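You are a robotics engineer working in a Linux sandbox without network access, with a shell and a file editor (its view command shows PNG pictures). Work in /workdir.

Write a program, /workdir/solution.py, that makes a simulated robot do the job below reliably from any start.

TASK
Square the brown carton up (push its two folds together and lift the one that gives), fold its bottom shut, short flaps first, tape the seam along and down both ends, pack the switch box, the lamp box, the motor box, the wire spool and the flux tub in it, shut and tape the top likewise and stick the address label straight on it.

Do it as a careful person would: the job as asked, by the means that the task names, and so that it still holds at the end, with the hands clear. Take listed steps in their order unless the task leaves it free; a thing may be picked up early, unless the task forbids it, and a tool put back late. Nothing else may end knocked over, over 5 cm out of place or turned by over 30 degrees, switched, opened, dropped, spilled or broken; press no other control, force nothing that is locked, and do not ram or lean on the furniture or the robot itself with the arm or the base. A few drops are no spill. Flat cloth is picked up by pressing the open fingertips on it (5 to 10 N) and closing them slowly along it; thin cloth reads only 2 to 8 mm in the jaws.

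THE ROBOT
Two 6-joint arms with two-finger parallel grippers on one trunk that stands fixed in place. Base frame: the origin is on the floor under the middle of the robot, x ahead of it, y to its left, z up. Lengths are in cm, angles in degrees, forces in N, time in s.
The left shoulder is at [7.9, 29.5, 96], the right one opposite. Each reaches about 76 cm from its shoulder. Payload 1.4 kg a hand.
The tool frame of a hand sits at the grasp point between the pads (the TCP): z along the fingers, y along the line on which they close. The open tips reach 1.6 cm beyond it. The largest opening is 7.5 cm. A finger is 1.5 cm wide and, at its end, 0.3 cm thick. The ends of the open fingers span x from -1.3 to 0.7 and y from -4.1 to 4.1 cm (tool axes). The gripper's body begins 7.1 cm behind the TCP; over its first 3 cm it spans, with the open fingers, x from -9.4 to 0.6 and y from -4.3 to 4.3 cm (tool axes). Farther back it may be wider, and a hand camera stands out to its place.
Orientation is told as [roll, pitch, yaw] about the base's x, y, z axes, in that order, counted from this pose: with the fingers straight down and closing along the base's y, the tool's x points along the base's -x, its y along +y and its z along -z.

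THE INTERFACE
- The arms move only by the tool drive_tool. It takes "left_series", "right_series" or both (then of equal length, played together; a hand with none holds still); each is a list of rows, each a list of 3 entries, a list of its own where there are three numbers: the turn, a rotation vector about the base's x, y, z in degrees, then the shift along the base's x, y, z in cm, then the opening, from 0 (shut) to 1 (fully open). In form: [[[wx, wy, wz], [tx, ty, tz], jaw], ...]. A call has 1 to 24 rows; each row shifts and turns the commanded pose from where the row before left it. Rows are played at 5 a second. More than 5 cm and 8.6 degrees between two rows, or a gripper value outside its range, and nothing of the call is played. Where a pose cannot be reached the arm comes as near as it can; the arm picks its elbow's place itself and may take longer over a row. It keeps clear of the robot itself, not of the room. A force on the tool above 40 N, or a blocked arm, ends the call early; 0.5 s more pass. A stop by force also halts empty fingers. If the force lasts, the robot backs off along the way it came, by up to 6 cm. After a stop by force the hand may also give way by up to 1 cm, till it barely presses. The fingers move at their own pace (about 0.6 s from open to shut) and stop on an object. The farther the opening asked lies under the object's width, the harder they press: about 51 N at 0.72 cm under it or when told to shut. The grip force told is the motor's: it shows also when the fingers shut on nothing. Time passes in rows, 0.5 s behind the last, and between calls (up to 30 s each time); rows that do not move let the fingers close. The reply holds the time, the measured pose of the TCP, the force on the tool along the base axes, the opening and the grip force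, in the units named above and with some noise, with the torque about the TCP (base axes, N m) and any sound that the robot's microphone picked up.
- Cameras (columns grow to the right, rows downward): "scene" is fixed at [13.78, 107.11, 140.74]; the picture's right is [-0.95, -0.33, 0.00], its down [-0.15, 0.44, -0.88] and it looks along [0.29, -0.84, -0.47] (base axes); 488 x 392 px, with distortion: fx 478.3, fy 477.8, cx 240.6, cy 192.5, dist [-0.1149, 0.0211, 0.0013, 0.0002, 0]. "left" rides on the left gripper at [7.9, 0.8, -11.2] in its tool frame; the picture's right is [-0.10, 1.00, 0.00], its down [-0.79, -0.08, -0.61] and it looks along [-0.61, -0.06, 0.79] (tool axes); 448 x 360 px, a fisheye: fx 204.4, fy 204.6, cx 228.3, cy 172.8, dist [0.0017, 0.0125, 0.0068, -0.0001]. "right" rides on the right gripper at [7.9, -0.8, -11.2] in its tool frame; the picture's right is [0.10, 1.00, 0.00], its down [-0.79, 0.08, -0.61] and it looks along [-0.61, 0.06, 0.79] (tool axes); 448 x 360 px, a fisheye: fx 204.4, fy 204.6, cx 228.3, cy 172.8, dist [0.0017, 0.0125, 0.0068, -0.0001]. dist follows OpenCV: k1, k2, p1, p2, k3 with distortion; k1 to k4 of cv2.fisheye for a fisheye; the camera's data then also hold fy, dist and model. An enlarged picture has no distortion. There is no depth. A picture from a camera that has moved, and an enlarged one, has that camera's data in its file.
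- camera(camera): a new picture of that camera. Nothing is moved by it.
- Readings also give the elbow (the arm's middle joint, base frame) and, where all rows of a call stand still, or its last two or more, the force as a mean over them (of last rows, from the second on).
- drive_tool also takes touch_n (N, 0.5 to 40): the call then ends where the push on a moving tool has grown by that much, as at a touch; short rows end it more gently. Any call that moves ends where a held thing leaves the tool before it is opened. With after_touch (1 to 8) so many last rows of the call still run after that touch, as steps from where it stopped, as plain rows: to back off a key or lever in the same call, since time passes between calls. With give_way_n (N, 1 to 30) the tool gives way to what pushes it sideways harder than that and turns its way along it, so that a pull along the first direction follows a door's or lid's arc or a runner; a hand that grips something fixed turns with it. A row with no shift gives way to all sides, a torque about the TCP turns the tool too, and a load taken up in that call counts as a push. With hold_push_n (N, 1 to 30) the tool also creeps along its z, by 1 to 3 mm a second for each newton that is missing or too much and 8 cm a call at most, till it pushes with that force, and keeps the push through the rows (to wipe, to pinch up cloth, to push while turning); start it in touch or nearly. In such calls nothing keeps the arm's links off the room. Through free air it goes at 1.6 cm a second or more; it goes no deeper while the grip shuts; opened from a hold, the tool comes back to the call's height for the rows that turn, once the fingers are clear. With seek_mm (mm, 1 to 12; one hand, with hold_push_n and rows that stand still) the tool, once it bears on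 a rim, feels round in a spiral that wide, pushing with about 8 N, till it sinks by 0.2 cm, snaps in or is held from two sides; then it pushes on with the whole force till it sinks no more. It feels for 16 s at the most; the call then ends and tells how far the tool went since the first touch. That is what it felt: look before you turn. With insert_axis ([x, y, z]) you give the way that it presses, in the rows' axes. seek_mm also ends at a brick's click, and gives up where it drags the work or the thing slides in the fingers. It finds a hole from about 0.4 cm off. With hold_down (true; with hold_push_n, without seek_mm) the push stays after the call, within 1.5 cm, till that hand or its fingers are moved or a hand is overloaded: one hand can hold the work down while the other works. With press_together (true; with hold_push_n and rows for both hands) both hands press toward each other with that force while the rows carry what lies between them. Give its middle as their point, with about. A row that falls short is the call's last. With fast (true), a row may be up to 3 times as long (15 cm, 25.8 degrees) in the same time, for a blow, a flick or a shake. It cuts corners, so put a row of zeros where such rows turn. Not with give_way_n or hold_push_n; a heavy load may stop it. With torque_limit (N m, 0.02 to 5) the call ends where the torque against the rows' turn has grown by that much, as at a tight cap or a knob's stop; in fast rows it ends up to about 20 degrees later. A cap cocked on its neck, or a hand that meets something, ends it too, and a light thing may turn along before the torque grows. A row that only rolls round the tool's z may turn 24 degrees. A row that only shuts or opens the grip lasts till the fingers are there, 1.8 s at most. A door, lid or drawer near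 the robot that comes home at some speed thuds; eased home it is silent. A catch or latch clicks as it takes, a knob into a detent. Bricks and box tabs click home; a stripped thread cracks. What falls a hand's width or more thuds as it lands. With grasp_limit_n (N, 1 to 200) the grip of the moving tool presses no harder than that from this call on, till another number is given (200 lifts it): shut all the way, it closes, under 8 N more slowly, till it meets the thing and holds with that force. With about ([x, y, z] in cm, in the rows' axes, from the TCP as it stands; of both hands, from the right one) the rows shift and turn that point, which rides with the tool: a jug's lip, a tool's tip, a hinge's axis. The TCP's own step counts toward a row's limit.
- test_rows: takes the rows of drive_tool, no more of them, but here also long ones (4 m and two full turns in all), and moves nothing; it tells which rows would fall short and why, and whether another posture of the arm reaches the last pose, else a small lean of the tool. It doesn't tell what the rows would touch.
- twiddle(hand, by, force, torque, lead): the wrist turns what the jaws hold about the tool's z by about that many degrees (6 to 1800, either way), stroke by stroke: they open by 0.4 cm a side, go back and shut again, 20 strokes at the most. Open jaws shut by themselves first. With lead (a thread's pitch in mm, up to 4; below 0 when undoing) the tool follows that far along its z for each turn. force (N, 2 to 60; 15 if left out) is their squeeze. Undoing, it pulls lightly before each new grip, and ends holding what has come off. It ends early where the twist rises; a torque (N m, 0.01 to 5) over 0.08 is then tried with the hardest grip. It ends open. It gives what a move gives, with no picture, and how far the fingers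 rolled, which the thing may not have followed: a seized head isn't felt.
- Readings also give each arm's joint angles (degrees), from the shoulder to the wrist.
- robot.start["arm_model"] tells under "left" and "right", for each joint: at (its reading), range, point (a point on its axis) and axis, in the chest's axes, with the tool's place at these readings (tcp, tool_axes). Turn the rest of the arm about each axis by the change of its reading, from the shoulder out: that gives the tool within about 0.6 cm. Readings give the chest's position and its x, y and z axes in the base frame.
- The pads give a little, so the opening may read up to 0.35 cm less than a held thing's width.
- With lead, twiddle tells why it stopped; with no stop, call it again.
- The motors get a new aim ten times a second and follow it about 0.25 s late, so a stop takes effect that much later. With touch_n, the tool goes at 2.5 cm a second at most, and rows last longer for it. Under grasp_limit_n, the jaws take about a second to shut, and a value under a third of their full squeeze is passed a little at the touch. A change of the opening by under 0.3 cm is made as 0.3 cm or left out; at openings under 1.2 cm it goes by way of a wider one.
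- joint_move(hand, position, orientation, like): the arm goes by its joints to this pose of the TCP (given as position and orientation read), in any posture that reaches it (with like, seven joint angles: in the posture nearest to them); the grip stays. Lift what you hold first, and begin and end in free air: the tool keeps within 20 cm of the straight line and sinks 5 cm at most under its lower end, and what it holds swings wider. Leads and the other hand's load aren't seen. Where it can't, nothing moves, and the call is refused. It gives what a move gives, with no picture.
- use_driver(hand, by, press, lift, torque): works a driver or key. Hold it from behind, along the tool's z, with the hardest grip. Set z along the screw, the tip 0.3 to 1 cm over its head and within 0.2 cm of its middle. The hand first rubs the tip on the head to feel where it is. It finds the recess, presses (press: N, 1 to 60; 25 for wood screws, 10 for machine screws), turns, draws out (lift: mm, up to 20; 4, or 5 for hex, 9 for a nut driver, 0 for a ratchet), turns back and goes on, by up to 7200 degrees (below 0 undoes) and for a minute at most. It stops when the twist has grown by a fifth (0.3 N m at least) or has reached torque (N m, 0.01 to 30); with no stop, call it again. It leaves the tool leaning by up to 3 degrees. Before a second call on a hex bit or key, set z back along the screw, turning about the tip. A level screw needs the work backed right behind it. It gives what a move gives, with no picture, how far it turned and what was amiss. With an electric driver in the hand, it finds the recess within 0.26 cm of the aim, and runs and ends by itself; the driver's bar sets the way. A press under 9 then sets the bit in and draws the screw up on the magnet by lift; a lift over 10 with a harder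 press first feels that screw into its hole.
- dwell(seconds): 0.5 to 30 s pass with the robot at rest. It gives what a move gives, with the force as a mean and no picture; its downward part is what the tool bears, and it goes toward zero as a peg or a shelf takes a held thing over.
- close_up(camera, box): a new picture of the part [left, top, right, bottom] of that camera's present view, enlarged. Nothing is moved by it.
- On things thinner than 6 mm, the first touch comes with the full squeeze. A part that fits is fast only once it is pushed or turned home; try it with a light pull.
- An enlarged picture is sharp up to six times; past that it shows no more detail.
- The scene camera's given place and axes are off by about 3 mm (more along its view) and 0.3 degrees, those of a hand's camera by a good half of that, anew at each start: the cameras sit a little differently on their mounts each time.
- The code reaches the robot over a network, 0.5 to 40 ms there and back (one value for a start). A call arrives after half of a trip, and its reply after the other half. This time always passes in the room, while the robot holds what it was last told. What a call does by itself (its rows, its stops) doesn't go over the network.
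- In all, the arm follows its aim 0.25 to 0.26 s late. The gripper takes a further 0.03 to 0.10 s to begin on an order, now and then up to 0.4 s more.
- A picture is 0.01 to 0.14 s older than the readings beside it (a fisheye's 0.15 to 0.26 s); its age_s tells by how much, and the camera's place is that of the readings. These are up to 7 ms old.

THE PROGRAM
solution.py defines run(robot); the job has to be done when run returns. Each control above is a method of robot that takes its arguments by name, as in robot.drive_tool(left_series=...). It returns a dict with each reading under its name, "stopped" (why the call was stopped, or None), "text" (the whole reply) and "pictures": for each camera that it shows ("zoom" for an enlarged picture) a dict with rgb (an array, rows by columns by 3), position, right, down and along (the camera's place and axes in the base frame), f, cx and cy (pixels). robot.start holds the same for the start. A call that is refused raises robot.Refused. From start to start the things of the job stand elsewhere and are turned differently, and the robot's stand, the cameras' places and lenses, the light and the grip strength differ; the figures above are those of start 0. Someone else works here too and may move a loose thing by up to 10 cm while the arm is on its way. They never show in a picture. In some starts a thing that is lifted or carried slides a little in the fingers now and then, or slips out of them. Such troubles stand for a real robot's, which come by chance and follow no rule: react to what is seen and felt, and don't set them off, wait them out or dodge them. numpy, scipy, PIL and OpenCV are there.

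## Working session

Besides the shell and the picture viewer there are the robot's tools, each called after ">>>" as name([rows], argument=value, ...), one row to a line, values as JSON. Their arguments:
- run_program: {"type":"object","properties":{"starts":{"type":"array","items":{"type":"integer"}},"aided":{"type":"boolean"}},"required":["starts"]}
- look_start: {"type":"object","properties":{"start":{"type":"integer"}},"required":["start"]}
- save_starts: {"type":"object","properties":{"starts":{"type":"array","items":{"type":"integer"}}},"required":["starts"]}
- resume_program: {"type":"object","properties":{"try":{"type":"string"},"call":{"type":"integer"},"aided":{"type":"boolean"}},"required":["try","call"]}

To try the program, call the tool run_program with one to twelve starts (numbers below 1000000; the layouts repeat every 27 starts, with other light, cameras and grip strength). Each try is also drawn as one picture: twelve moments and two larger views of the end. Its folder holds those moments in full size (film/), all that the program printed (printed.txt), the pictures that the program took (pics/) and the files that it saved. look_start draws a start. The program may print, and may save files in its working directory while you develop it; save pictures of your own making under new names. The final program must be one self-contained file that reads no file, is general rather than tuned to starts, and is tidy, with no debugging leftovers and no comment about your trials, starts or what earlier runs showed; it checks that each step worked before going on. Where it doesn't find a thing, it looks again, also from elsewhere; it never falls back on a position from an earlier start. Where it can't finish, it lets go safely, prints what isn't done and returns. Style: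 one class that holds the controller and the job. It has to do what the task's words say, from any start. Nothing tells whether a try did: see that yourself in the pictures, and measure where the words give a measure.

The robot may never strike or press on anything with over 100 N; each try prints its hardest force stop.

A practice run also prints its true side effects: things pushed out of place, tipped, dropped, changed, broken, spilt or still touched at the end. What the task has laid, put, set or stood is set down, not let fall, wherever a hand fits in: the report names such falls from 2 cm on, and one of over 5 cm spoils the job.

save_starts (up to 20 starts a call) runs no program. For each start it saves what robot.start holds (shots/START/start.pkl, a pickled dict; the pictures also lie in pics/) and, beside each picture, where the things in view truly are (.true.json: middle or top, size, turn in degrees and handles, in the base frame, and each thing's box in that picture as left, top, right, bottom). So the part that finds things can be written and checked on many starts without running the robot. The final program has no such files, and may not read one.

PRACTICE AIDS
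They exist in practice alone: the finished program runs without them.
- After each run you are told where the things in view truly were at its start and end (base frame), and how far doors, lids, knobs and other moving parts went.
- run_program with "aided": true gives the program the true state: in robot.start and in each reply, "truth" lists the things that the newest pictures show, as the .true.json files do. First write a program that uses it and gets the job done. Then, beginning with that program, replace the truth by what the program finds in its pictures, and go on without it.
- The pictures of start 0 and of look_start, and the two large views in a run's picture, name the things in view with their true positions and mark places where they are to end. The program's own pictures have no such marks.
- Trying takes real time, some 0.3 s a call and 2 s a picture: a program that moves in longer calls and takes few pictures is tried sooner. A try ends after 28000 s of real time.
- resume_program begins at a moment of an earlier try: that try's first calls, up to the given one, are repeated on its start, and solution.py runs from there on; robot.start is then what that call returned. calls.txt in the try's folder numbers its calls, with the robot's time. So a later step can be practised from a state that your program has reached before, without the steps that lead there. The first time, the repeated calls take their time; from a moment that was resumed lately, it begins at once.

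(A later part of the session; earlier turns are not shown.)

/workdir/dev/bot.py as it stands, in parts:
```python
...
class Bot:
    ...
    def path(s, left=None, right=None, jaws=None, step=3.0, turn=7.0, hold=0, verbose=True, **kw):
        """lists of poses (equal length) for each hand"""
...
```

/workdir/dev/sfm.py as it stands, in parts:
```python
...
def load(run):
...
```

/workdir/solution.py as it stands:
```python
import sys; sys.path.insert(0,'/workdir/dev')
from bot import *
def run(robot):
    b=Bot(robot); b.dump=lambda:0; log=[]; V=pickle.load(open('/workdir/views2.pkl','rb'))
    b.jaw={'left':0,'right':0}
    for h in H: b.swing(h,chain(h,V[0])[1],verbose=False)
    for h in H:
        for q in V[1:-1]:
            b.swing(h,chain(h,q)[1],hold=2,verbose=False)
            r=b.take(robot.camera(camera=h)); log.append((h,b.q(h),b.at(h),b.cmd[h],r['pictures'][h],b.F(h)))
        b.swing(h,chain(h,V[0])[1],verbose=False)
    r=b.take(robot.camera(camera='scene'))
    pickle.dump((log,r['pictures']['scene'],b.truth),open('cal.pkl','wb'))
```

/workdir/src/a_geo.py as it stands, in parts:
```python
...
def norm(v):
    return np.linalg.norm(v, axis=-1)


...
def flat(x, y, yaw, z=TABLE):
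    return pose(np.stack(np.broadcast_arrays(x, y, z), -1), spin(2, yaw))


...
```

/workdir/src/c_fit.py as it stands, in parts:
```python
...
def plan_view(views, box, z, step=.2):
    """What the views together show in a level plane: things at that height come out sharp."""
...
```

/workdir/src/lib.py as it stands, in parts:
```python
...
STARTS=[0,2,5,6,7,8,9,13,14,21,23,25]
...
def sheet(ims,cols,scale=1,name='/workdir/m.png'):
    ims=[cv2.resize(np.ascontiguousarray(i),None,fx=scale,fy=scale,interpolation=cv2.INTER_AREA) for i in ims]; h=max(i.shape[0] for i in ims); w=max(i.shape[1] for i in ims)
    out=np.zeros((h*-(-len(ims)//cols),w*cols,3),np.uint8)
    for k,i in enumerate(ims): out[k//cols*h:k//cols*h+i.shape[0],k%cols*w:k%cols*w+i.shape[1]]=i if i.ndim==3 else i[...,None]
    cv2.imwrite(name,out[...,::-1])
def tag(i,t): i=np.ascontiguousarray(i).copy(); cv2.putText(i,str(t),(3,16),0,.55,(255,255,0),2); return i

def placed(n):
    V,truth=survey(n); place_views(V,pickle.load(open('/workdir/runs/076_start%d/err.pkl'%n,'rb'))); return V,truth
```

```bash
cd /workdir; cat dev/box.py dev/pack.py dev/tbot.py dev/bot.py
```

```text
from plan import *
TIP = np.array([-.15, 0, 1.85])
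OUT = {'L': -X, 'R': X, 'N': -Y, 'F': Y}
def hinge(S, k):
    n = OUT[k]; p = n * (10.67 if k in 'LR' else 7.67) - Z * (.4 if k in 'LR' else 0)
    return S @ pose(p, np.column_stack([np.cross(n, Z), n, Z]))
def flap_point(S, k, a, r, out=0., along=0.):
    return app(hinge(S, k) @ pose([0, 0, 0], rot(X, a)), [along, .5 + out, r])
def shell(S, ang, depth=18.7):
    out = []
    for k in 'LRNF':
        W = hinge(S, k); hl = 7.85 if k in 'LR' else 10.85
        out += [(W @ pose(-Z * depth / 2), np.array([hl, .18, depth / 2])), (W @ pose([0, 0, 0], rot(X, ang.get(k, 0))) @ pose(Z * 3.75), np.array([hl - .5, .18, 3.75]))]
    return out
from job import *
ITEMS = {'switch box': ((7, 3.6, 2.4), (-5.6, 2.9), -3), 'wire spool': ((4.6, 4.6, 2.8), (-4.2, -2.8), 0), 'flux tub': ((3.8, 3.8, 3.8), (.6, 2.7), 8), 'lamp box': ((6, 3.8, 2.6), (6.4, 2.8), 33), 'motor box': ((5.6, 4, 3.4), (2.8, -2.8), 20)}
def solid(S, ang):
    out = []
    for k in 'LRNF':
        W = hinge(S, k); hl = 7.85 if k in 'LR' else 10.85
        out += [(W @ pose([0, 9.82, -10]), np.array([30, 10, 10])), (W @ pose([0, 0, 0], rot(X, ang.get(k, 0))) @ pose([0, 4.82, 3.75]), np.array([hl - .5, 5, 3.75]))]
    return out
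def stances(yaws, pitches, rolls):
    O = np.array(np.meshgrid(yaws, pitches, rolls)).reshape(3, -1).T
    return O, spin(2, O[:, 0]) @ spin(1, -O[:, 1]) @ spin(0, O[:, 2]) @ R0
def item_box(b, n):
    t = b.truth[n]; return pose(t['centre'], rot(Z, t['yaw'])), np.array(ITEMS[n][0]) / 2
def plan_pick(b, n):
    size, slot, t0 = ITEMS[n]; T, half = item_box(b, n); yaw = b.truth[n]['yaw']; rnd = size[0] == size[1]
    others = [item_box(b, k) for k in ITEMS if k != n and k not in b.memo.get('packed', {})]; p = T[:3, 3] + Z * (half[2] - 1.6); best = None
    for yaws, w, cost in ([(np.arange(-120, 121, 10), size[1], 0)] if rnd else [([yaw, yaw + 180], size[1], 0)] + [([yaw + 90, yaw - 90], size[0], 1.)] * (size[0] < 6.3)):
        O, Rs = stances(yaws, np.arange(-10, 46, 5), np.arange(-20, 21, 5)); Q, m = angles('left', p - Rs @ TIP, Rs); m = np.minimum(m, angles('left', p + Z * 5 - Rs @ TIP, Rs)[1]); k = np.flatnonzero(m > 4)
        if not len(k): continue
        jaw = min(w + 2.2, 7.5); g = gaps('left', Q[k], hand_balls('left', jaw), FIXED + others + shell(b.memo['S'], {'L': -40, 'R': -40}, 11.1))
        s = np.minimum(m[k], 20) / 15 + np.minimum(g, .6) * 4 - np.abs(O[k, 1] - t0) / 15 - np.abs(O[k, 2]) / 8 - cost; i = s.argmax()
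        if best is None or s[i] > best[0]: best = (s[i], O[k[i]], Rs[k[i]], w, jaw, m[k[i]], g[i])
    print('pick', n, best[1], 'w', best[3], 'margin %.0f gap %.1f' % best[5:]); return p, best[1], best[2], best[3], best[4]
def plan_place(b, n, t, w):
    size, slot, t0 = ITEMS[n]; S = b.memo['S']; rnd = size[0] == size[1]; half = np.array([size[0] + size[1] - w, w, size[2]]) / 2; yaw = np.degrees(np.arctan2(S[1, 0], S[0, 0]))
    O, Rs = stances(yaw + np.arange(-30, 31, 10) * (1 if rnd else .33), t + np.arange(-15, 16, 5), np.arange(-8, 9, 4))
    Ri = Rs @ (spin(1, -t) @ R0).T; c = app(S, [*slot, 0]); c = np.c_[np.tile(c[:2], (len(O), 1)), 74.75 + np.abs(Ri[:, 2]) @ half]
    p = c + Ri[:, :, 2] * (half[2] - 1.6); Q, m = angles('left', p + Z * .2 - Rs @ TIP, Rs); g = gaps('left', Q, hand_balls('left', w + .8), solid(S, {'L': -40, 'R': -40}))
    s = np.minimum(m, 15) / 10 + np.minimum(g, 1.3) * 3 - np.abs(O[:, 1] - t) / 15 - np.abs(O[:, 2]) / 15 - (0 if rnd else np.abs(O[:, 0] - yaw) / 20); i = s.argmax()
    print('place', n, O[i] - [yaw, 0, 0], 'margin %.0f gap %.1f tip z %.1f' % (m[i], g[i], p[i, 2])); return p[i], O[i], Rs[i]
def way_in(b, p, O, w):
    S = b.memo['S']; yaw = np.degrees(np.arctan2(S[1, 0], S[0, 0])); l = app(inv(S), p); out = []; B = hand_balls('left', w + .8); bx = solid(S, {'L': -40, 'R': -40}); last = np.array([l[0], l[1], O[1]]); txt = ''
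    for z in (p[2] + 3.5, p[2] + 7, p[2] + 11, p[2] + 15, 96.5):
        G = np.array(np.meshgrid(np.arange(-3, 3.1, 1) * (z > p[2] + 4) + last[0], [last[1], last[1] * .6] if z > p[2] + 4 else [last[1]], np.arange(0, 11, 2.5) + last[2])).reshape(3, -1).T
        Rs = spin(2, O[0]) @ spin(1, -G[:, 2]) @ spin(0, O[2]) @ R0; P = app(S, np.c_[G[:, :2], 0 * G[:, 0]]); P[:, 2] = z
        Q, m = angles('left', P - Rs @ TIP, Rs); g = gaps('left', Q, B, bx)
        s = np.minimum(m, 12) / 3 + np.minimum(g, 2) * 2 - np.abs(G - last) @ [.15, .1, .03] - np.maximum(np.abs(G[:, 0]) - 6, 0); i = s.argmax(); last = G[i]; out.append(tip(P[i], Rs[i], TIP)); txt += ' %s m%.0f g%.1f' % (G[i].round(1), m[i], g[i])
    print('    ', txt); return out[::-1]
def pack(b, n):
    h = 'left'; S = b.memo['S']; packed = b.memo.setdefault('packed', {}); bx = shell(S, {'L': -40, 'R': -40}, 11.1)
    p, O, R, w, jaw = plan_pick(b, n); T = tip(p, R, TIP); q, O2, R2 = plan_place(b, n, O[1], w); way = way_in(b, q, O2, w)
    transit(b, h, shifted(T, Z * 5), jaw=jaw / 7.5, boxes=bx); b.mv(left=T, step=1.5, verbose=False); settle(b, h, T, tol=.25, n=1)
    b.grip(h, 0, grasp_limit_n=20, verbose=False); b.mv(left=shifted(T, Z * 5), step=1.5); print('   ', b.truth[n])
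    big = [(pose([0, 0, 2]) @ K, hf + [0, 0, 2]) for K, hf in bx]
    b.jaw[h] = 0; transit(b, h, way[0], boxes=big)
    P = tip(q, R2, TIP); b.mv(left=way[1:] + [shifted(P, Z * 1)], step=2, verbose=False); report(b, 'in')
    b.mv(left=shifted(P, Z * .1), step=.5, hold=1); print('   ', b.truth[n]); b.cam(h)
    b.grip(h, (w + 1.) / 7.5, verbose=False); b.mv(left=way[::-1], step=2, verbose=False); b.cam(h); report(b, 'out'); packed[n] = 1
    t = b.truth[n]; print('   placed', app(inv(S), t['centre']).round(1), t['yaw'], t['tilt'])
from bot import *
import os, time
class Err:
    """true pose <-> read pose"""
    def __init__(s, h, x):
        k = 0 if h == 'left' else 6; s.h = h
        s.off = x[k:k + 6]; s.comp = np.array([0, .045, 0, .3, .3, 0]); s.off = s.off + np.array([0, 0, 5.4 * x[14], 0, 0, 0]); s.play = np.array([0, 0, 0, .09, .1, 0])
        g = x[48 + k:54 + k]; B = pose([6, 30 * SIDE[h], 90]); s.B = B @ pose(g[:3], rmat(g[3:])) @ inv(B)
        e = x[30 + k:36 + k]; s.mount = pose(e[:3], rmat(e[3:]))
    def d(s, q):
        t = torques(s.h, q); return s.off + s.comp * t + s.play * np.tanh(t / .05)
    def true(s, T):
        q = ik(s.h, T)[0]; return s.B @ chain(s.h, q + s.d(q))[1] @ inv(chain(s.h, q)[1]) @ T
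    def read(s, T):
        U = inv(s.B) @ T; q = ik(s.h, U)[0]; return chain(s.h, q - s.d(q))[1] @ inv(chain(s.h, q)[1]) @ U
def variant():
    for k in range(99):
        try:
            os.close(os.open('/workdir/lock/%d' % k, os.O_CREAT | os.O_EXCL)); print('variant', k); return k
        except FileExistsError: pass
class TBot(Bot):
    def __init__(s, robot, start=1):
        Bot.__init__(s, robot)
        x = pickle.load(open('/workdir/runs/007_start%d/T2.pkl' % start, 'rb'))[0]
        s.err = {h: Err(h, x) for h in H}; s.log = []
    def tat(s, h): return s.err[h].true(s.at(h))
    def tcmd(s, h): return s.err[h].true(s.cmd[h])
    def show(s, tag='', hands=H):
        for h in hands:
            A = s.tat(h); C = s.tcmd(h)
            print('#%d t%.0f' % (s.n, s.now['time_s']), tag, h[0], A[:3, 3].round(1), to_rpy(A).round(0), 'e', (A[:3, 3] - C[:3, 3]).round(1), rvec(A[:3, :3] @ C[:3, :3].T).round(0), 'F', s.F(h), 'w', s.now[h + '_width'], s.now['stopped'] or '')
    def mv(s, left=None, right=None, **kw):
        w = {h: [s.err[h].read(T) for T in (v if isinstance(v, list) else [v])] for h, v in (('left', left), ('right', right)) if v is not None}
        for h in w:
            for T in w[h]:
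                q, m = ik(h, T)
                if m < 0: print('UNREACHABLE', h, T[:3, 3], to_rpy(T), q.round(0), round(m, 1)); break
        return s.path(**w, **kw)
    def sw(s, left=None, right=None, **kw):
        w = {h: s.joint_way(h, s.err[h].read(v)) for h, v in (('left', left), ('right', right)) if v is not None}
        return s.path(**w, step=4.5, turn=8, **kw)
    def rel(s, h, d, **kw): return s.mv(**{h: shifted(s.tcmd(h), d)}, **kw)
    def cam(s, h, box=None):
        c = s.pic(h) if box is None else s.zoom(h, box)
        c.T = s.tat(h) @ inv(s.at(h)) @ c.T @ s.err[h].mount
        s.log.append((h, c, s.tat(h), dict(s.truth))); return c
    def see(s, p, size=45):
        c = s.watch(np.array(p, float), size); s.log.append(('scene', c, {h: s.tat(h) for h in H}, dict(s.truth))); return c
    def save(s): pickle.dump(s.log, open('log.pkl', 'wb'))
    def carton(s):
        t = {k: v for k, v in ((t['name'], t) for t in s.now.get('truth', []))}
        c = t.get('brown carton', {})
        print('   carton', c.get('centre'), c.get('yaw'), c.get('tilt'), ' '.join('%s=%.0f' % (''.join(w[0] for w in k.split()[2:]), v['now']) for k, v in sorted(t.items()) if 'now' in v))
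def tip(p, R, off=(-0.3, 0, 1.6)):
    return pose(np.asarray(p, float) - R @ np.asarray(off, float), R)
ROLLER = np.array([14.1, -5.0, 0])
def grasp_in_gun(alpha, gx=-7.5, gz=-0.5, flip=False):
    a = np.radians(alpha)
    return pose([gx, -1.85, gz], tool([np.cos(a), 0, -np.sin(a)], -Y if flip else Y))
def gun_at(p, u, up, beta):
    """gun pose with the roller's middle at p, travelling along u on a face with normal up, handle leaning ahead by beta"""
    b = np.radians(beta); n = -up * np.cos(b) - u * np.sin(b); a = np.cross(up, u)
    R = np.column_stack([n, np.cross(a, n), a]); return pose(p - R @ ROLLER, R)
def settle(b, h, T, tol=.15, n=3):
    for _ in range(n):
        A = b.tat(h); d = T[:3, 3] - A[:3, 3]; r = rvec(T[:3, :3] @ A[:3, :3].T)
        if np.linalg.norm(d) < tol and np.linalg.norm(r) < .7: break
        C = b.tcmd(h); b.mv(**{h: pose(C[:3, 3] + np.clip(d, -1, 1), rmat(np.clip(r, -4, 4)) @ C[:3, :3])}, verbose=False)
    print('   settled', h, (b.tat(h)[:3, 3] - T[:3, 3]).round(2))
def look_pose(h, eye, target):
    """a reachable tool pose whose camera at eye looks at target"""
    sg = SIDE[h]; M = pose([7.9, .8 * sg, -11.2], np.column_stack([unit([-.1 * sg, 1, 0]), np.cross(unit([-.61, -.06 * sg, .79]), unit([-.1 * sg, 1, 0])), unit([-.61, -.06 * sg, .79])]))
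    u, _, v = np.linalg.svd(M[:3, :3]); M[:3, :3] = u @ v
    d = unit(np.array(target, float) - eye); best = None
    for a in range(0, 360, 10):
        for up in (15, 25):
            T = pose(eye, rot(d, a) @ tool(d, np.cross(d, Z) + 1e-3) @ rot(X, -up)) @ inv(M); m = min(ik(h, T)[1], 3 * (min(app(T, [[0, 0, 2], [-10, 0, -6], [-14, 0, -17]])[:, 2]) - 80))
            if best is None or m > best[0]: best = (m, T)
    return best[1]
def gun_pose(b):
    p, yaw = b.T('blue tape gun'); return pose(p, rot(Z, yaw))
def zoom_on(b, h, p, size):
    c = b.cam(h); u, v = c.project(np.array(p, float)); w = min(150, c.f * size / np.linalg.norm(c.T[:3, 3] - p) / 2); hh = w * .8
    u = np.clip(u, w, 448 - w); v = np.clip(v, hh, 360 - hh)
    return b.cam(h, [u - w, v - hh, u + w, v + hh])
KQ = np.array([80, 80, 80, 10, 10, 10.])
def loaded(h, T, f, at=None):
    """command that holds the tool at T while it exerts f (N) at the point at"""
    q = ik(h, T)[0]; f = np.asarray(f, float); w = np.r_[f, np.zeros(3) if at is None else np.cross(at - T[:3, 3], f)]
    return chain(h, q + np.degrees(jac(h, q) @ w / 100 / KQ))[1]
def rec(b):
    if not hasattr(b, 'data'): b.data = []
    for h in H: b.data.append((h, b.at(h), b.cmd[h], b.F(h), np.array(b.now[h + '_wrist_torque'])))
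    pickle.dump(b.data, open('data.pkl', 'wb'))
def walls(b):
    t = {t['name']: t for t in b.now.get('truth', [])}; c = t.get('brown carton', {})
    print('   carton', c.get('centre'), c.get('yaw'), c.get('tilt'), ' '.join('%s=%.1f' % (''.join(w[0] for w in k.split()[2:]), v['now']) for k, v in sorted(t.items()) if 'now' in v))
def gun_cmd(G, g, f=np.zeros(3), h='right'):
    """command that holds the gun at G while its roller exerts f"""
    T = G @ g; q = ik(h, T)[0]; c = app(G, [0, 0, 0]); p = app(G, ROLLER); f = np.asarray(f, float)
    w = np.r_[Z * 4.5, np.cross(c - T[:3, 3], Z * 4.5)] + np.r_[f, np.cross(p - T[:3, 3], f)]
    return chain(h, q + np.degrees(jac(h, q) @ w / 100 / KQ))[1]
def sounds(b):
    return [l for l in b.now['text'].split('\n') if 'sound' in l.lower() or 'heard' in l.lower()]
from base import *
import pickle
H = ('left', 'right')
import os, atexit, hashlib
class Spy:
    def __init__(s, robot, bot): s.robot = robot; s.bot = bot
    def __getattr__(s, k):
        f = getattr(s.robot, k)
        if not callable(f): return f
        def call(**kw): s.bot.dump(); return f(**kw)
        return call
class Bot:
    def key(s): return '/workdir/state/' + hashlib.md5(repr([round(s.now['time_s'], 1)] + [list(s.now[h + '_position']) for h in H]).encode()).hexdigest()[:12]
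    def dump(s): pickle.dump(dict({k: getattr(s, k) for k in ('cmd', 'jaw', 'gun', 'truth', 'memo') if hasattr(s, k)}, at={h: s.at(h) for h in H}, t=s.now['time_s']), open(s.key(), 'wb'))
    def resync(s, *hands):
        for h in hands or H:
            s.take(s.r.joint_move(hand=h, position=list(s.now[h + '_position']), orientation=list(s.now[h + '_orientation']))) if not setattr(s, '_T', s.at(h)) else 0; s.cmd[h] = s._T
    def __init__(s, robot):
        s.r = Spy(robot, s); s.memo = {}; s.now = dict(robot.start); s.truth = {}; s.n = 0
        s.kin = {h: Kin(pickle.load(open('/workdir/shots/0/start.pkl', 'rb'))['arm_model'][h]) for h in H}
        s.take(robot.start, count=False)
        s.cmd = {h: s.at(h) for h in H}
        s.jaw = {h: min(1.0, s.now[h + '_width'] / 7.5) if s.now[h + '_gripper_force'] < 5 else 0.0 for h in H}
        if os.path.exists(s.key()) and s.now['time_s'] > 0: s.__dict__.update({a: v for a, v in pickle.load(open(s.key(), 'rb')).items() if a not in ('at', 't')})
        elif s.now['time_s'] > 0:
            import glob
            fs = sorted(glob.glob('/workdir/state/*'), key=os.path.getmtime)[::-1]; D = [pickle.load(open(f, 'rb')) for f in fs]
            cost = [sum(np.linalg.norm(d.get('at', d['cmd'])[h][:3, 3] - s.at(h)[:3, 3]) for h in H) + abs(d.get('t', s.now['time_s']) - s.now['time_s']) for d in D]
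            k = int(np.argmin(cost)) if 'at' in D[0] else 0; print('STATE nearest', k, cost[k]); s.__dict__.update({a: v for a, v in D[k].items() if a not in ('at', 't')})
    def take(s, r, count=True):
        s.n += count
        s.now.update(r)
        for t in r.get('truth', []) or []: s.truth[t['name']] = t
        return r
    def at(s, h):
        return pose(s.now[h + '_position'], rpy(*s.now[h + '_orientation']))
    def q(s, h):
        return np.array(s.now[h + '_joint angles'])[[0, 1, 3, 4, 5, 6]]
    def F(s, h):
        return np.array(s.now[h + '_contact_force'])
    def show(s, tag='', hands=H):
        for h in hands:
            A = s.at(h); C = s.cmd[h]
            print('#%d t%.1f' % (s.n, s.now['time_s']), tag, h[0], 'p', A[:3, 3].round(1), 'rpy', to_rpy(A).round(0), 'err', (A[:3, 3] - C[:3, 3]).round(1), rvec(A[:3, :3] @ C[:3, :3].T).round(1), 'F', s.F(h), 'w', s.now[h + '_width'], s.now['stopped'] or '')
    def path(s, left=None, right=None, jaws=None, step=3.0, turn=7.0, hold=0, verbose=True, **kw):
        """lists of poses (equal length) for each hand"""
        ways = {h: w if isinstance(w, list) else [w] for h, w in (('left', left), ('right', right)) if w is not None}
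        jaws = jaws or {}
        for h in jaws:
            s.jaw[h] = jaws[h]
            if h not in ways: ways[h] = [s.cmd[h]] * max([1] + [len(w) for w in ways.values()])
        N = max(len(w) for w in ways.values())
        seq = {h: [s.cmd[h]] for h in ways}
        for k in range(N):
            tgt = {h: w[min(k, len(w) - 1)] for h, w in ways.items()}; frm = {h: seq[h][-1] for h in ways}
            n = max(1, *[int(np.ceil(max(np.linalg.norm(tgt[h][:3, 3] - frm[h][:3, 3]) / step, np.linalg.norm(rvec(tgt[h][:3, :3] @ frm[h][:3, :3].T)) / turn) - 1e-6)) for h in ways])
            for h in ways: seq[h] += [blend(frm[h], tgt[h], (i + 1) / n) for i in range(n)]
        for h in ways: seq[h] += [seq[h][-1]] * hold
        M = len(next(iter(seq.values()))) - 1
        for a in range(0, M, 24):
            b = min(M, a + 24)
            args = {h + '_series': [[rvec(q[i + 1][:3, :3] @ q[i][:3, :3].T).tolist(), (q[i + 1][:3, 3] - q[i][:3, 3]).tolist(), float(s.jaw[h])] for i in range(a, b)] for h, q in seq.items()}
            r = s.take(s.r.drive_tool(**args, **kw))
            for h in ways: s.cmd[h] = seq[h][b]
            if getattr(s, 'loud', 0): print(r['text'][:1500].split('truth')[0])
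            short = [l for l in r['text'].split('\n') if 'out of reach' in l]
            if short:
                print('   SHORT', short); k = a + int(short[0].split('row ')[1].split()[0].strip(',;:'))
                for h in ways: s.cmd[h] = s.at(h) if any(l.startswith(h) for l in short) else seq[h][k]
                break
            if r['stopped']:
                for h in ways: s.cmd[h] = s.at(h)
                break
        if verbose: s.show(hands=list(ways))
        return r
    def go(s, h, T, jaw=None, **kw):
        return s.path(**{h: T}, jaws=None if jaw is None else {h: jaw}, **kw)
    def grip(s, h, jaw, **kw):
        return s.path(jaws={h: jaw}, hold=3, **kw)
    def pic(s, c):
        r = s.take(s.r.camera(camera=c)); return Cam(r['pictures'][c])
    def zoom(s, c, box):
        r = s.take(s.r.close_up(camera=c, box=[float(b) for b in box])); return Cam(r['pictures']['zoom'])
    def watch(s, p, size=40.0):
        """enlarged scene picture round a point"""
        if not hasattr(s, 'scene'):
            s.scene = Cam(s.r.start['pictures']['scene']) if 'scene' in s.r.start.get('pictures', {}) else s.pic('scene')
        u, v = s.scene.project(np.array(p, float)); d = np.linalg.norm(s.scene.T[:3, 3] - p)
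        w = min(244, s.scene.f * size / d / 2); hh = w * 392 / 488
        u = np.clip(u, w, 488 - w); v = np.clip(v, hh, 392 - hh)
        return s.zoom('scene', [u - w, v - hh, u + w, v + hh])
    def T(s, name):
        t = s.truth[name]; return np.array(t['centre']), t['yaw']
    def joint_way(s, h, T):
        a = ik(h, s.cmd[h])[0]; b, m = ik(h, T)
        if m < 0: print('SWING beyond limit', h, b.round(0), round(m, 1)); b = np.clip(b, LIM[:, 0] + 1, LIM[:, 1] - 1)
        n = int(np.abs(b - a).max() / 4) + 1
        return [chain(h, a + (b - a) * (i + 1) / n)[1] for i in range(n)]
    def swing(s, h, T, **kw):
        return s.path(**{h: s.joint_way(h, T)}, step=4.5, turn=8, **kw)
```

```bash
cd /workdir; cat runs/027_start1/solution.py; echo -------; cat runs/075_start1/solution.py; echo ------; cat lay.py; python lay.py; cat t19.py
```

```text
import sys; sys.path.insert(0,'/workdir/dev')
from tbot import *
def ang(b):
    t={t['name']:t for t in b.now['truth']}; w=[180-v['now'] if 'back' in k else v['now'] for k,v in t.items() if 'wall' in k]
    return '%.1f/%s'%(w[0] if w else -1,t.get('brown carton',{}).get('tilt'))
def run(robot):
    b=TBot(robot,1); b.see([42,8,76],50)
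    gL,wL,gR,wR=26,0,22,1.5
    p,yaw=b.T('brown carton'); K=pose([p[0],p[1],74],rot(Z,yaw)); k=lambda *a: app(K,a)
    RL=rpy(-gL,0,yaw+90); RR=rpy(gR,0,yaw+90); oL=(-.15,-wL/2-.15,1.85); oR=(-.15,wR/2+.15,1.85)
    b.mv(left=tip(k(-11.8,0,4),RL,oL),right=tip(k(26.8,0,4),RR,oR),jaws={'left':wL/7.5,'right':wR/7.5},verbose=False)
    b.mv(left=[tip(k(-11.8,0,-.7),RL,oL),tip(k(-9.8,0,-.7),RL,oL)],right=[tip(k(26.8,0,-.5),RR,oR),tip(k(24.6,0,-.5),RR,oR)],step=.5,hold=1,verbose=False)
    PL=app(b.tat('left'),oL); PR=app(b.tat('right'),oR); e=K[:3,0]
    def push(F,th):
        t=np.radians(th); sh=e*np.clip((th-30)/60,0,1)*6; A=PL+sh; C=PR+sh-e*15*(1-np.cos(t))+Z*15*np.sin(t); u=unit(A+Z*.3-C)
        RL=rpy(-gL-np.clip(th-60,0,60)*.55,0,yaw+90); RR=rpy(gR+min(th,90)*.3,-min(th,90)*.15,yaw+90)
        b.mv(left=loaded('left',tip(A,RL,oL),-u*F*[1,1,0]-Z*(3+.1*F),A),right=loaded('right',tip(C,RR,oR),u*F-Z*2*(th==0),C),step=.8,hold=0,verbose=False)
        print(F,th,ang(b),(app(b.tat('left'),oL)-A).round(1),(app(b.tat('right'),oR)-C).round(1),b.F('left'),b.F('right'),b.now['stopped'] or '')
    for F,th in ((8,0),(20,0),(20,6),(20,10),(18,15),(15,22),(12,30),(9,45),(7,60),(6,75),(5,90),(4,105),(5,118)): push(F,th)
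    b.rel('left',[0,14,0],verbose=False); b.rel('left',[0,5,12],verbose=False); print(ang(b))
    def over(th,F=5):
        t=np.radians(th); C=PR+e*6-e*15*(1-np.cos(t))+Z*15*np.sin(t); RR=rpy(49-(th-118)*.3,-14,yaw+90)
        b.mv(right=loaded('right',tip(C,RR,oR),-Z*F,C),step=1.2,verbose=False); print(th,ang(b),(app(b.tat('right'),oR)-C).round(1),b.F('right'),b.now['stopped'] or '')
    for th in (128,138,148): over(th)
    b.see([42,8,76],50)
    for th in (135,120,105,95): over(th,0)
    b.rel('right',[0,-8,3],verbose=False); print(ang(b))
    for i in range(1): b.take(robot.dwell(seconds=5)); walls(b)
    b.cam('right'); b.see([42,8,76],50)
-------
import sys; sys.path.insert(0,'/workdir/dev')
from pack import *
def run(robot):
    b=TBot(robot,1); b.pic('scene'); S=rim(b)[0]; b.memo['S']=S
    T=b.tat('right'); n=-T[:3,1]; t=b.truth['address label']; a=rot(Z,t['yaw']+90)@rot(Y,t['tilt'])@X; a=unit(a-n*(a@n))
    e=np.array(t['centre'])-4.5*(rot(Z,t['yaw']+90)@rot(Y,t['tilt'])@X)
    E=pose(e,np.column_stack([a,np.cross(n,a),n])); g=inv(E)@T; print('grip',app(g,TIP),g[:3,2]); b.memo['g']=g
    transit(b,'left',pose([42,28,100],rpy(0,-25,0)),jaw=0)
    at=lambda x,z,th: S@pose([x,-4.3,z],rot(Y,th))@g
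    transit(b,'right',at(-3.5,9,30)); b.cam('right'); lab(b,'above')
    def look(): b.see(app(S,[0,-4,0]),25); t=b.truth['address label']; print('   in S',app(inv(S),t['centre']).round(2),t['yaw']+90-np.degrees(np.arctan2(S[1,0],S[0,0])))
    for k in ((-2.8,6,30),(-3.2,5,30),(-3.8,3.5,28),(-4.2,2,25),(-4.3,1.1,22)):
        b.mv(right=at(*k),step=.6,hold=1,verbose=False); look(); lab(b,str(k))
    b.cam('right')
    b.grip('right',.12,verbose=False); look(); lab(b,'open'); b.cam('right')
    for i in range(3):
        b.rel('right',S[:3,:3]@[-1,0,0],step=.5,verbose=False); look(); lab(b,'back')
    b.rel('right',[0,0,4]); b.cam('right')
    b.dump()
------
import json,pickle
allnames=set()
for s in range(27):
    th={}
    for c in ['scene','left','right']:
        for t in json.load(open(f'shots/{s}/pics/000_{c}.true.json'))['things']: th[t['name']]=t
    allnames|=set(th)
    d=pickle.load(open(f'shots/{s}/start.pkl','rb'))
    def f(n):
        t=th.get(n)
        if not t: return '-'.ljust(18)
        return ('%.0f,%.0f/%.0f'%(t['centre'][0],t['centre'][1],t['yaw'])).ljust(14)
    print(s,'C',f('brown carton'),'G',f('blue tape gun'),'L',f('address label'),'S',f('switch box'),'cam',d['pictures']['scene']['position'].round(0),int(d['pictures']['scene']['f']),'LH',[round(x) for x in d['left_position']],'RH',[round(x) for x in d['right_position']])
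print(allnames)
0 C 52,1/-116      G -                  L 52,-51/-97     S 53,26/-85      cam [ 14. 107. 141.] 478 LH [32, 23, 96] RH [27, -6, 99]
1 C 52,16/-91      G 52,-18/11      L 60,-36/-87     S 49,40/-82      cam [ 39.  94. 127.] 396 LH [25, 30, 101] RH [27, 1, 96]
2 C 46,21/-77      G 48,-14/0       L 49,-31/-85     S 42,47/110      cam [-20.  74. 109.] 478 LH [27, 41, 99] RH [27, 4, 96]
3 C 51,15/-77      G 48,-19/13      L 49,-37/-108    S 49,41/-85      cam [-31. 115. 117.] 478 LH [18, 53, 101] RH [27, 0, 96]
4 C 43,7/-98       G -                  L 47,-45/-87     S 41,32/-86      cam [  5.  91. 107.] 478 LH [20, 52, 96] RH [27, -2, 96]
5 C 41,3/8         G -                  L 49,-49/-75     S 44,30/-84      cam [ -0.  34. 218.] 478 LH [28, 57, 96] RH [27, -6, 96]
6 C 50,11/-59      G 52,-26/1       L 47,-42/-119    S 49,37/-95      cam [-43. 109. 122.] 478 LH [24, 60, 96] RH [27, -2, 96]
7 C 39,4/-106      G -                  L 48,-52/-92     S 38,26/-87      cam [-22. 161. 132.] 478 LH [22, 50, 100] RH [27, -6, 96]
8 C 40,19/-78      G 38,-14/-4      L 41,-38/-69     S 39,41/-87      cam [-21. 120. 131.] 478 LH [33, 36, 101] RH [27, 3, 96]
9 C 52,11/-93      G 55,-22/-3      L 54,-43/-57     S 54,36/-87      cam [ -9.  88. 109.] 478 LH [20, 52, 99] RH [27, -2, 99]
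10 C 53,18/-102     G 54,-16/8       L 58,-36/-71     S 50,41/-85      cam [  0. 128. 128.] 478 LH [18, 53, 102] RH [27, 0, 96]
11 C 52,18/-100     G 53,-16/5       L 50,-39/-68     S 49,41/-84      cam [-15. 125. 120.] 478 LH [17, 54, 98] RH [27, 1, 96]
12 C 48,16/-91      G 49,-17/1       L 58,-34/-87     S 50,40/-87      cam [ -1. 116. 138.] 478 LH [29, 34, 98] RH [27, 1, 96]
13 C 54,24/-96      G 52,-12/8       L 54,-32/-70     S 54,46/-89      cam [ 11. 129. 140.] 478 LH [16, 54, 99] RH [27, 5, 98]
14 C 41,13/-93      G 40,-22/0       L 42,-44/-65     S 40,36/-87      cam [-31. 106. 136.] 478 LH [31, 34, 96] RH [31, -37, 95]
15 C 53,16/-87      G 53,-16/4       L 52,-38/-73     S 43,42/174      cam [  9.  90. 125.] 478 LH [29, 36, 99] RH [27, -2, 96]
16 C -                  G 50,-27/2       L 55,-42/-103    S 48,36/-81      cam [-132.  109.  179.] 478 LH [20, 52, 100] RH [27, 0, 96]
17 C 40,13/-90      G 40,-21/4       L 45,-40/-118    S 40,36/-87      cam [-35. 149. 127.] 478 LH [29, 38, 96] RH [27, 2, 96]
18 C 53,15/-100     G -                  L 57,-41/-101    S 53,36/-87      cam [  7.  78. 122.] 478 LH [32, 31, 96] RH [27, -1, 96]
19 C -                  G 42,-16/0       L 48,-33/-90     S 44,40/-87      cam [ 25.   0. 179.] 407 LH [34, 42, 96] RH [27, 2, 96]
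20 C 42,6/-92       G -                  L 44,-46/-113    S 44,30/-87      cam [-10.  88. 111.] 478 LH [26, 59, 96] RH [27, -5, 96]
21 C 53,24/-74      G 48,-11/7       L 55,-30/-109    S 43,50/2        cam [ 21. 106. 120.] 446 LH [19, 63, 96] RH [27, 3, 96]
22 C 52,16/-88      G 55,-18/7       L 64,-36/-100    S 54,40/-87      cam [  3.  85. 105.] 474 LH [28, 34, 102] RH [27, 0, 96]
23 C 48,24/-90      G 52,-11/17      L 60,-30/-123    S 50,46/-87      cam [ 30. 110. 117.] 478 LH [19, 62, 96] RH [27, 4, 96]
24 C 53,18/-95      G 49,-19/1       L 61,-37/-85     S 48,42/-91      cam [-19.  88. 113.] 478 LH [21, 62, 96] RH [27, 2, 96]
25 C 47,22/-90      G 48,-11/4       L 48,-34/-64     S 46,45/-73      cam [-46. 100. 143.] 478 LH [19, 63, 96] RH [27, 1, 96]
26 C 53,13/-100     G 50,-22/14      L 59,-40/-93     S 46,37/-82      cam [ 25. 108. 109.] 441 LH [23, 60, 96] RH [27, -3, 96]
{'brown carton back top flap', 'brown carton left wall', 'switch box', 'brown carton right bottom flap', 'brown carton back bottom flap', 'brown carton left bottom flap', 'brown carton inside', 'lamp box', 'blue tape gun', 'brown carton', 'address label', 'label feeder', 'order tray', 'brown carton back wall', 'brown carton front bottom flap', 'brown carton left top flap', 'flux tub', 'brown carton front top flap', 'orange t-shirt', 'motor box', 'wire spool'}
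import sys; sys.path.insert(0,'src')
from lib import *
import lib
D=pickle.load(open('D.pkl','rb'))
def resid(n,e,g):
    V,M,A,_=D[n]; lib.SAG=np.array([0,.045+g[0],g[1],.3+g[2],.45+g[3],0]); lib.PLAY=np.array([0,g[4],g[5],.09+g[6],.1+g[7],0]); E={}
    for k,h in enumerate(HANDS):
        T=pose([40+g[8],(24+g[9])*SIDE[h],85+g[10]],rpy(0,g[11],0)); q=joints(h,T)[0]; x=e[k].copy(); x[:6]+=g[15:21]
        x[6:9]+=(T-tool_at(h,q+joint_error(h,q,x)))[:3,3]+g[12:15]*[1,SIDE[h],1]; E[h]=x
    place_views(V,E)
    return misses(V,M),np.degrees(np.array([unit(app(inv(V[i].T),p))-b for i,b,p in A]))
GS=np.array([.05,.1,.1,.1,.1,.1,.1,.1, 8,8,8,15, .1,.1,.1]+[.05]*6)
def run(sizes,label):
    N=len(STARTS); x=np.zeros((N,48)); g=np.zeros(len(GS))
    for k,n in enumerate(STARTS): x[k]=(np.clip(D[n][3]/sizes,-2,2)*(sizes>1)).ravel()
    for it in range(12):
        sc=[5,2,1][it] if it<3 else 1
        def f(n,x,g): m,a=resid(n,x.reshape(2,-1)*sizes,g*GS); return np.r_[.45*tempered(m,.2*sc),1.5*tempered(a.ravel(),.3*sc),x]
        Hg=np.eye(len(g)); bg=-g.copy(); keep=[]
        for k,n in enumerate(STARTS):
            r=f(n,x[k],g); Jx=np.array([(f(n,x[k]+d*1e-3,g)-r)/1e-3 for d in np.eye(48)]).T; Jg=np.array([(f(n,x[k],g+d*1e-3)-r)/1e-3 for d in np.eye(len(g))]).T
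            Hi=np.linalg.inv(Jx.T@Jx); B=Jx.T@Jg; Hg+=Jg.T@Jg-B.T@Hi@B; bg+=-Jg.T@r+B.T@Hi@Jx.T@r; keep.append((Hi,B,Jx.T@r))
        dg=np.linalg.solve(Hg,bg); g+=dg*.8
        for k,(Hi,B,b) in enumerate(keep): x[k]-=Hi@(b+B@dg)*.8
    R=[resid(n,x[k].reshape(2,-1)*sizes,g*GS) for k,n in enumerate(STARTS)]; E=(x.reshape(-1,24)*sizes)
    print(label,'cost',round(sum((f(n,x[k],g)**2).sum() for k,n in enumerate(STARTS))),'miss',np.median(np.abs(np.concatenate([r[0] for r in R]))).round(3),'anchor',np.median(norm(np.vstack([r[1] for r in R]))).round(3))
    print(' g',(g*GS).round(3).tolist()); print(' sd',E.std(0)); print(' mean',E.mean(0),flush=True); pickle.dump((E,g*GS),open('E_%s.pkl'%label,'wb'))
if sys.argv[1]=='a': run(np.array([.4,.4,.4,3,1.5,2]+[.15,.15,.15,.001,.001,.001]+[.15]*3+[.2]*3+[.001,.02,.02,.06,.06,.001]),'ref')
else: run(np.array([.4,.4,.4,3,1.5,2]+[.001]*6+[.15]*3+[.2]*3+[.001,.02,.02,.06,.06,.001]),'ref0')
```

```bash
cd /workdir; export OMP_NUM_THREADS=1 OPENBLAS_NUM_THREADS=1; cat > t20.py <<'E'
import sys; sys.path.insert(0,'src')
from lib import *
V,truth=placed(6)
for k,t in truth.items(): print(k,{a:b for a,b in t.items() if a not in('name','box')})
ims=[]
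for n in (6,7):
    V,truth=placed(n); t0=time.time()
    p=plan_view(V,(12,90,-62,66),74.4,.2); print(time.time()-t0)
    ims.append(np.clip(p.rgb,0,255).astype(np.uint8)[::-1,::-1])
    ims.append(np.clip(norm(p.fields[0])*130,0,255).astype(np.uint8)[::-1,::-1])
sheet(ims,2)
E
python t20.py
```

```text
brown carton {'centre': [50.3, 11.3, 74.2], 'size': [21.0, 11.1, 0.4], 'yaw': -59.0, 'tilt': 0, 'foot_top_z': [74.0, 74.3]}
switch box {'centre': [48.7, 37.1, 75.6], 'size': [7.0, 3.6, 2.4], 'yaw': -95.0, 'tilt': 0, 'foot_top_z': [74.4, 76.8]}
brown carton inside {'top': [46.0, 8.8, 81.8], 'size': [19.8, 13.8], 'yaw': -59.0}
lamp box {'centre': [57.7, 39.6, 75.7], 'size': [6.0, 3.8, 2.6], 'yaw': -6.0, 'tilt': 0, 'foot_top_z': [74.4, 77.0]}
motor box {'centre': [56.0, 32.1, 76.1], 'size': [5.6, 4.0, 3.4], 'yaw': -11.0, 'tilt': 0, 'foot_top_z': [74.4, 77.8]}
wire spool {'centre': [41.9, 42.1, 75.8], 'size': [4.6, 4.4, 2.8], 'yaw': 82.0, 'tilt': 0, 'foot_top_z': [74.4, 77.2]}
flux tub {'centre': [40.9, 34.2, 76.3], 'size': [3.8, 3.8, 3.8], 'yaw': -98.0, 'tilt': 0, 'foot_top_z': [74.4, 78.2]}
address label {'centre': [47.1, -41.5, 81.5], 'size': [5.6, 9.0, 0.0], 'yaw': -119.0, 'tilt': 0, 'foot_top_z': [81.4, 81.6]}
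brown carton left bottom flap {'centre': [41.0, 9.4, 74.8], 'handles': [[39.7, 5.8, 74.9]], 'moves': 'turns', 'axis': [0.51, -0.86, 0.03], 'pivot': [44.3, 11.3, 74.8], 'now': 0.0, 'shut_open': [90.0, 0.0]}
brown carton front bottom flap {'centre': [42.2, 6.6, 74.2], 'handles': [[37.9, 8.0, 74.2]], 'moves': 'turns', 'axis': [-0.51, 0.86, 0.0], 'pivot': [45.5, 8.5, 74.2], 'now': 0.0, 'shut_open': [90.0, 0.0]}
brown carton back bottom flap {'centre': [49.8, -6.4, 75.1], 'handles': [[49.0, -10.8, 75.1]], 'moves': 'turns', 'axis': [0.51, -0.86, 0.0], 'pivot': [53.1, -4.4, 75.1], 'now': 0.0, 'shut_open': [90.0, 0.0]}
brown carton left wall {'centre': [48.8, 13.9, 74.8], 'moves': 'turns', 'axis': [-0.86, -0.51, 0.0], 'pivot': [52.6, 7.5, 74.9], 'now': 2.0, 'shut_open': [90.0, 0.0]}
brown carton back wall {'centre': [57.9, -1.6, 75.1], 'moves': 'turns', 'axis': [-0.86, -0.51, 0.0], 'pivot': [63.2, -10.6, 74.9], 'now': 178.0, 'shut_open': [90.0, 0.0]}
order tray {'centre': [49.2, 37.0, 74.6], 'size': [17.0, 26.0, 1.2], 'yaw': -98.0, 'tilt': 0, 'foot_top_z': [74.0, 75.2]}
brown carton left top flap {'centre': [56.5, 18.5, 74.8], 'handles': [[59.1, 20.0, 74.8]], 'moves': 'turns', 'axis': [-0.51, 0.86, -0.03], 'pivot': [53.2, 16.6, 74.8], 'now': 0.0, 'shut_open': [90.0, 0.0]}
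blue tape gun {'centre': [52.1, -26.4, 76.9], 'size': [30.7, 12.5, 5.8], 'yaw': 1.0, 'tilt': 0, 'foot_top_z': [74.0, 79.8], 'handles': [[42.8, -28.3, 76.9]]}
label feeder {'centre': [50.4, -43.4, 77.7], 'size': [12.0, 11.8, 7.5], 'yaw': -119.0, 'tilt': 0, 'foot_top_z': [74.0, 81.5]}
brown carton front top flap {'centre': [58.4, 16.1, 74.2], 'handles': [[60.9, 17.6, 74.2]], 'moves': 'turns', 'axis': [0.51, -0.86, 0.0], 'pivot': [55.1, 14.2, 74.2], 'now': 0.0, 'shut_open': [90.0, 0.0]}
orange t-shirt {'centre': [63.9, 59.7, 77.1], 'corners': [[54.6, 54.8, 74.1], [73.7, 52.1, 75.8], [72.7, 61.9, 81.4], [56.7, 70.1, 74.2]], 'top_z': 84.0, 'own_corners': [[67.1, 60.8, 74.9], [64.5, 61.5, 74.1], [58.1, 68.3, 74.1], [66.6, 49.7, 74.2]], 'lies_open': 0.21, 'neck': [59.5, 58.0, 74.2]}
brown carton back top flap {'centre': [66.0, 3.2, 75.1], 'handles': [[68.6, 4.7, 75.1]], 'moves': 'turns', 'axis': [-0.51, 0.86, 0.0], 'pivot': [62.7, 1.2, 75.1], 'now': 0.0, 'shut_open': [90.0, 0.0]}
brown carton right bottom flap {'centre': [51.7, -8.7, 74.4], 'handles': [[47.9, -8.2, 74.4]], 'moves': 'turns', 'axis': [-0.51, 0.86, -0.03], 'pivot': [55.0, -6.8, 74.4], 'now': -0.0, 'shut_open': [90.0, 0.0]}
1.3146862983703613
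1.2885558605194092
```

View /workdir/m.png

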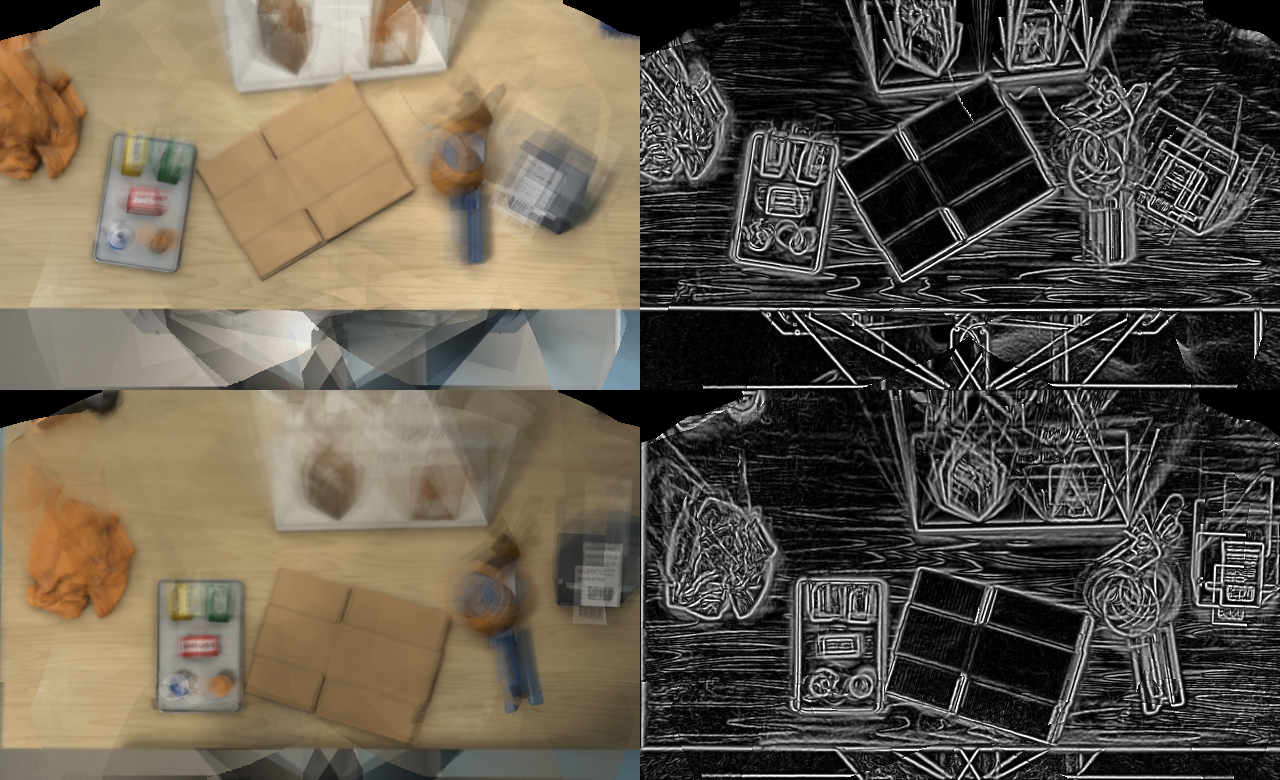

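```bash
cd /workdir; export OMP_NUM_THREADS=1 OPENBLAS_NUM_THREADS=1; cat > t20.py <<'E'
import sys; sys.path.insert(0,'src')
from lib import *
import copy
VV=[]
for n in STARTS:
    V,truth=placed(n); t=truth['blue tape gun']; G=flat(*t['centre'][:2],t['yaw'],0)
    for v in V:
        if norm(v.T[:2,3]-G[:2,3])<22: v.T=inv(G)@v.T; VV.append(v)
print(len(VV))
ims=[]
for z in (74.4,76.9,78.4,79.5):
    p=plan_view(VV,(-17,18,-8,8),z,.05)
    im=np.clip(p.rgb,0,255).astype(np.uint8)
    for x in range(-15,18,5): im[int((x+17)/.05),::4]=255
    for y in range(-5,8,5): im[::4,int((y+8)/.05)]=255
    ims.append(tag(im[::-1,::-1],z))
sheet(ims,4)
E
python t20.py
```

```text
84
```

View /workdir/m.png

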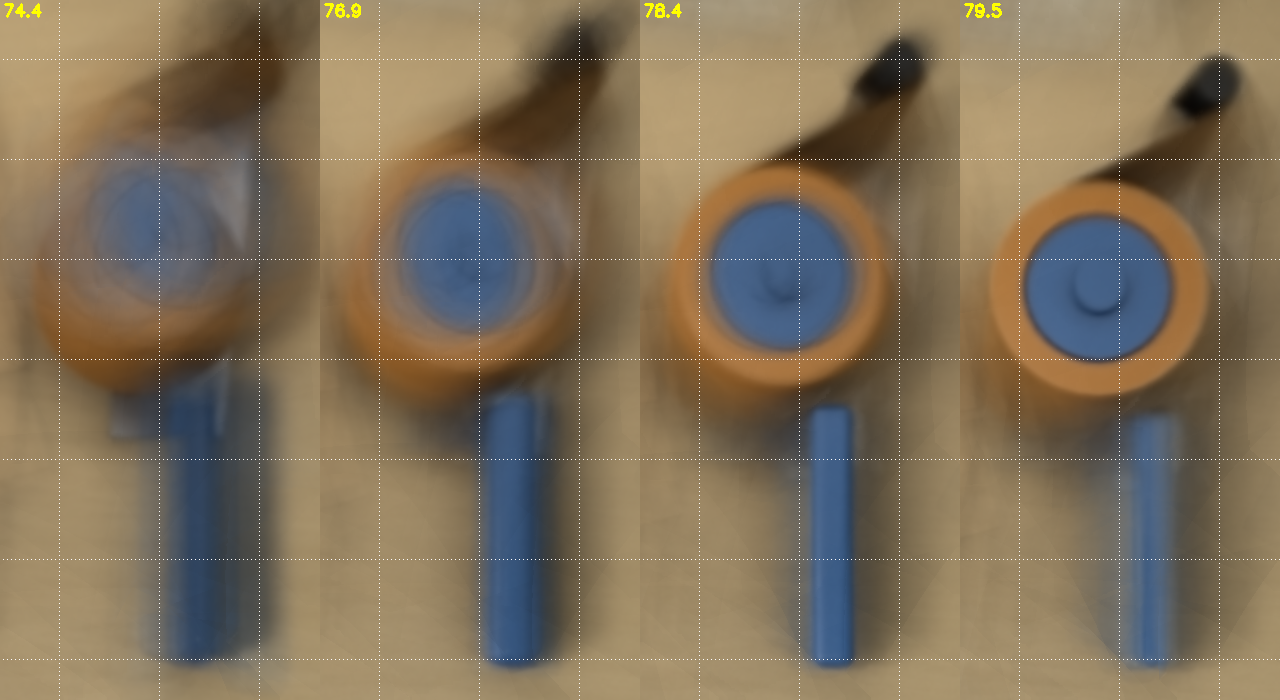

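```bash
cd /workdir; export OMP_NUM_THREADS=1 OPENBLAS_NUM_THREADS=1; cat > t20.py <<'E'
import sys; sys.path.insert(0,'src')
from lib import *
ims=[]
for n in (7,8,14,21):
    d=pickle.load(open('shots/%d/start.pkl'%n,'rb')); ims.append(tag(d['pictures']['scene']['rgb'],n))
for n in (7,8):
    V,truth=placed(n); ims.append(tag(V[11].rgb,n))
sheet(ims,3,.9)
E
python t20.py; grep -l put_gun runs/*/solution.py; grep -h -B3 -A3 "put_gun" runs/06[0-3]_start1/solution.py runs/04[6-9]_start1/solution.py | head -40
```

```text
runs/046_start1/solution.py
runs/059_start1/solution.py
runs/073_start1/solution.py
def run(robot):
    b=TBot(robot,1); b.see([42,4,86],70); report(b); b.jaw['right']=0; b.jaw['left']=0
    transit(b,'right',pose([36,-30,94],rpy(0,-10,0))); b.cam('right'); print(b.truth['blue tape gun'], b.truth.get('label feeder'))
    take_gun(b,grasp_in_gun(80,-7.5)); put_gun(b,pose([39,-30,76.9],rot(Z,-75))); b.cam('right')
    take_gun(b,grasp_in_gun(85,-6,flip=True)); b.cam('right'); print(b.truth['blue tape gun'], (b.tat('right')@inv(b.gun))[:3,3]); pickle.dump(b.gun,open('/workdir/gun1.pkl','wb'))
```

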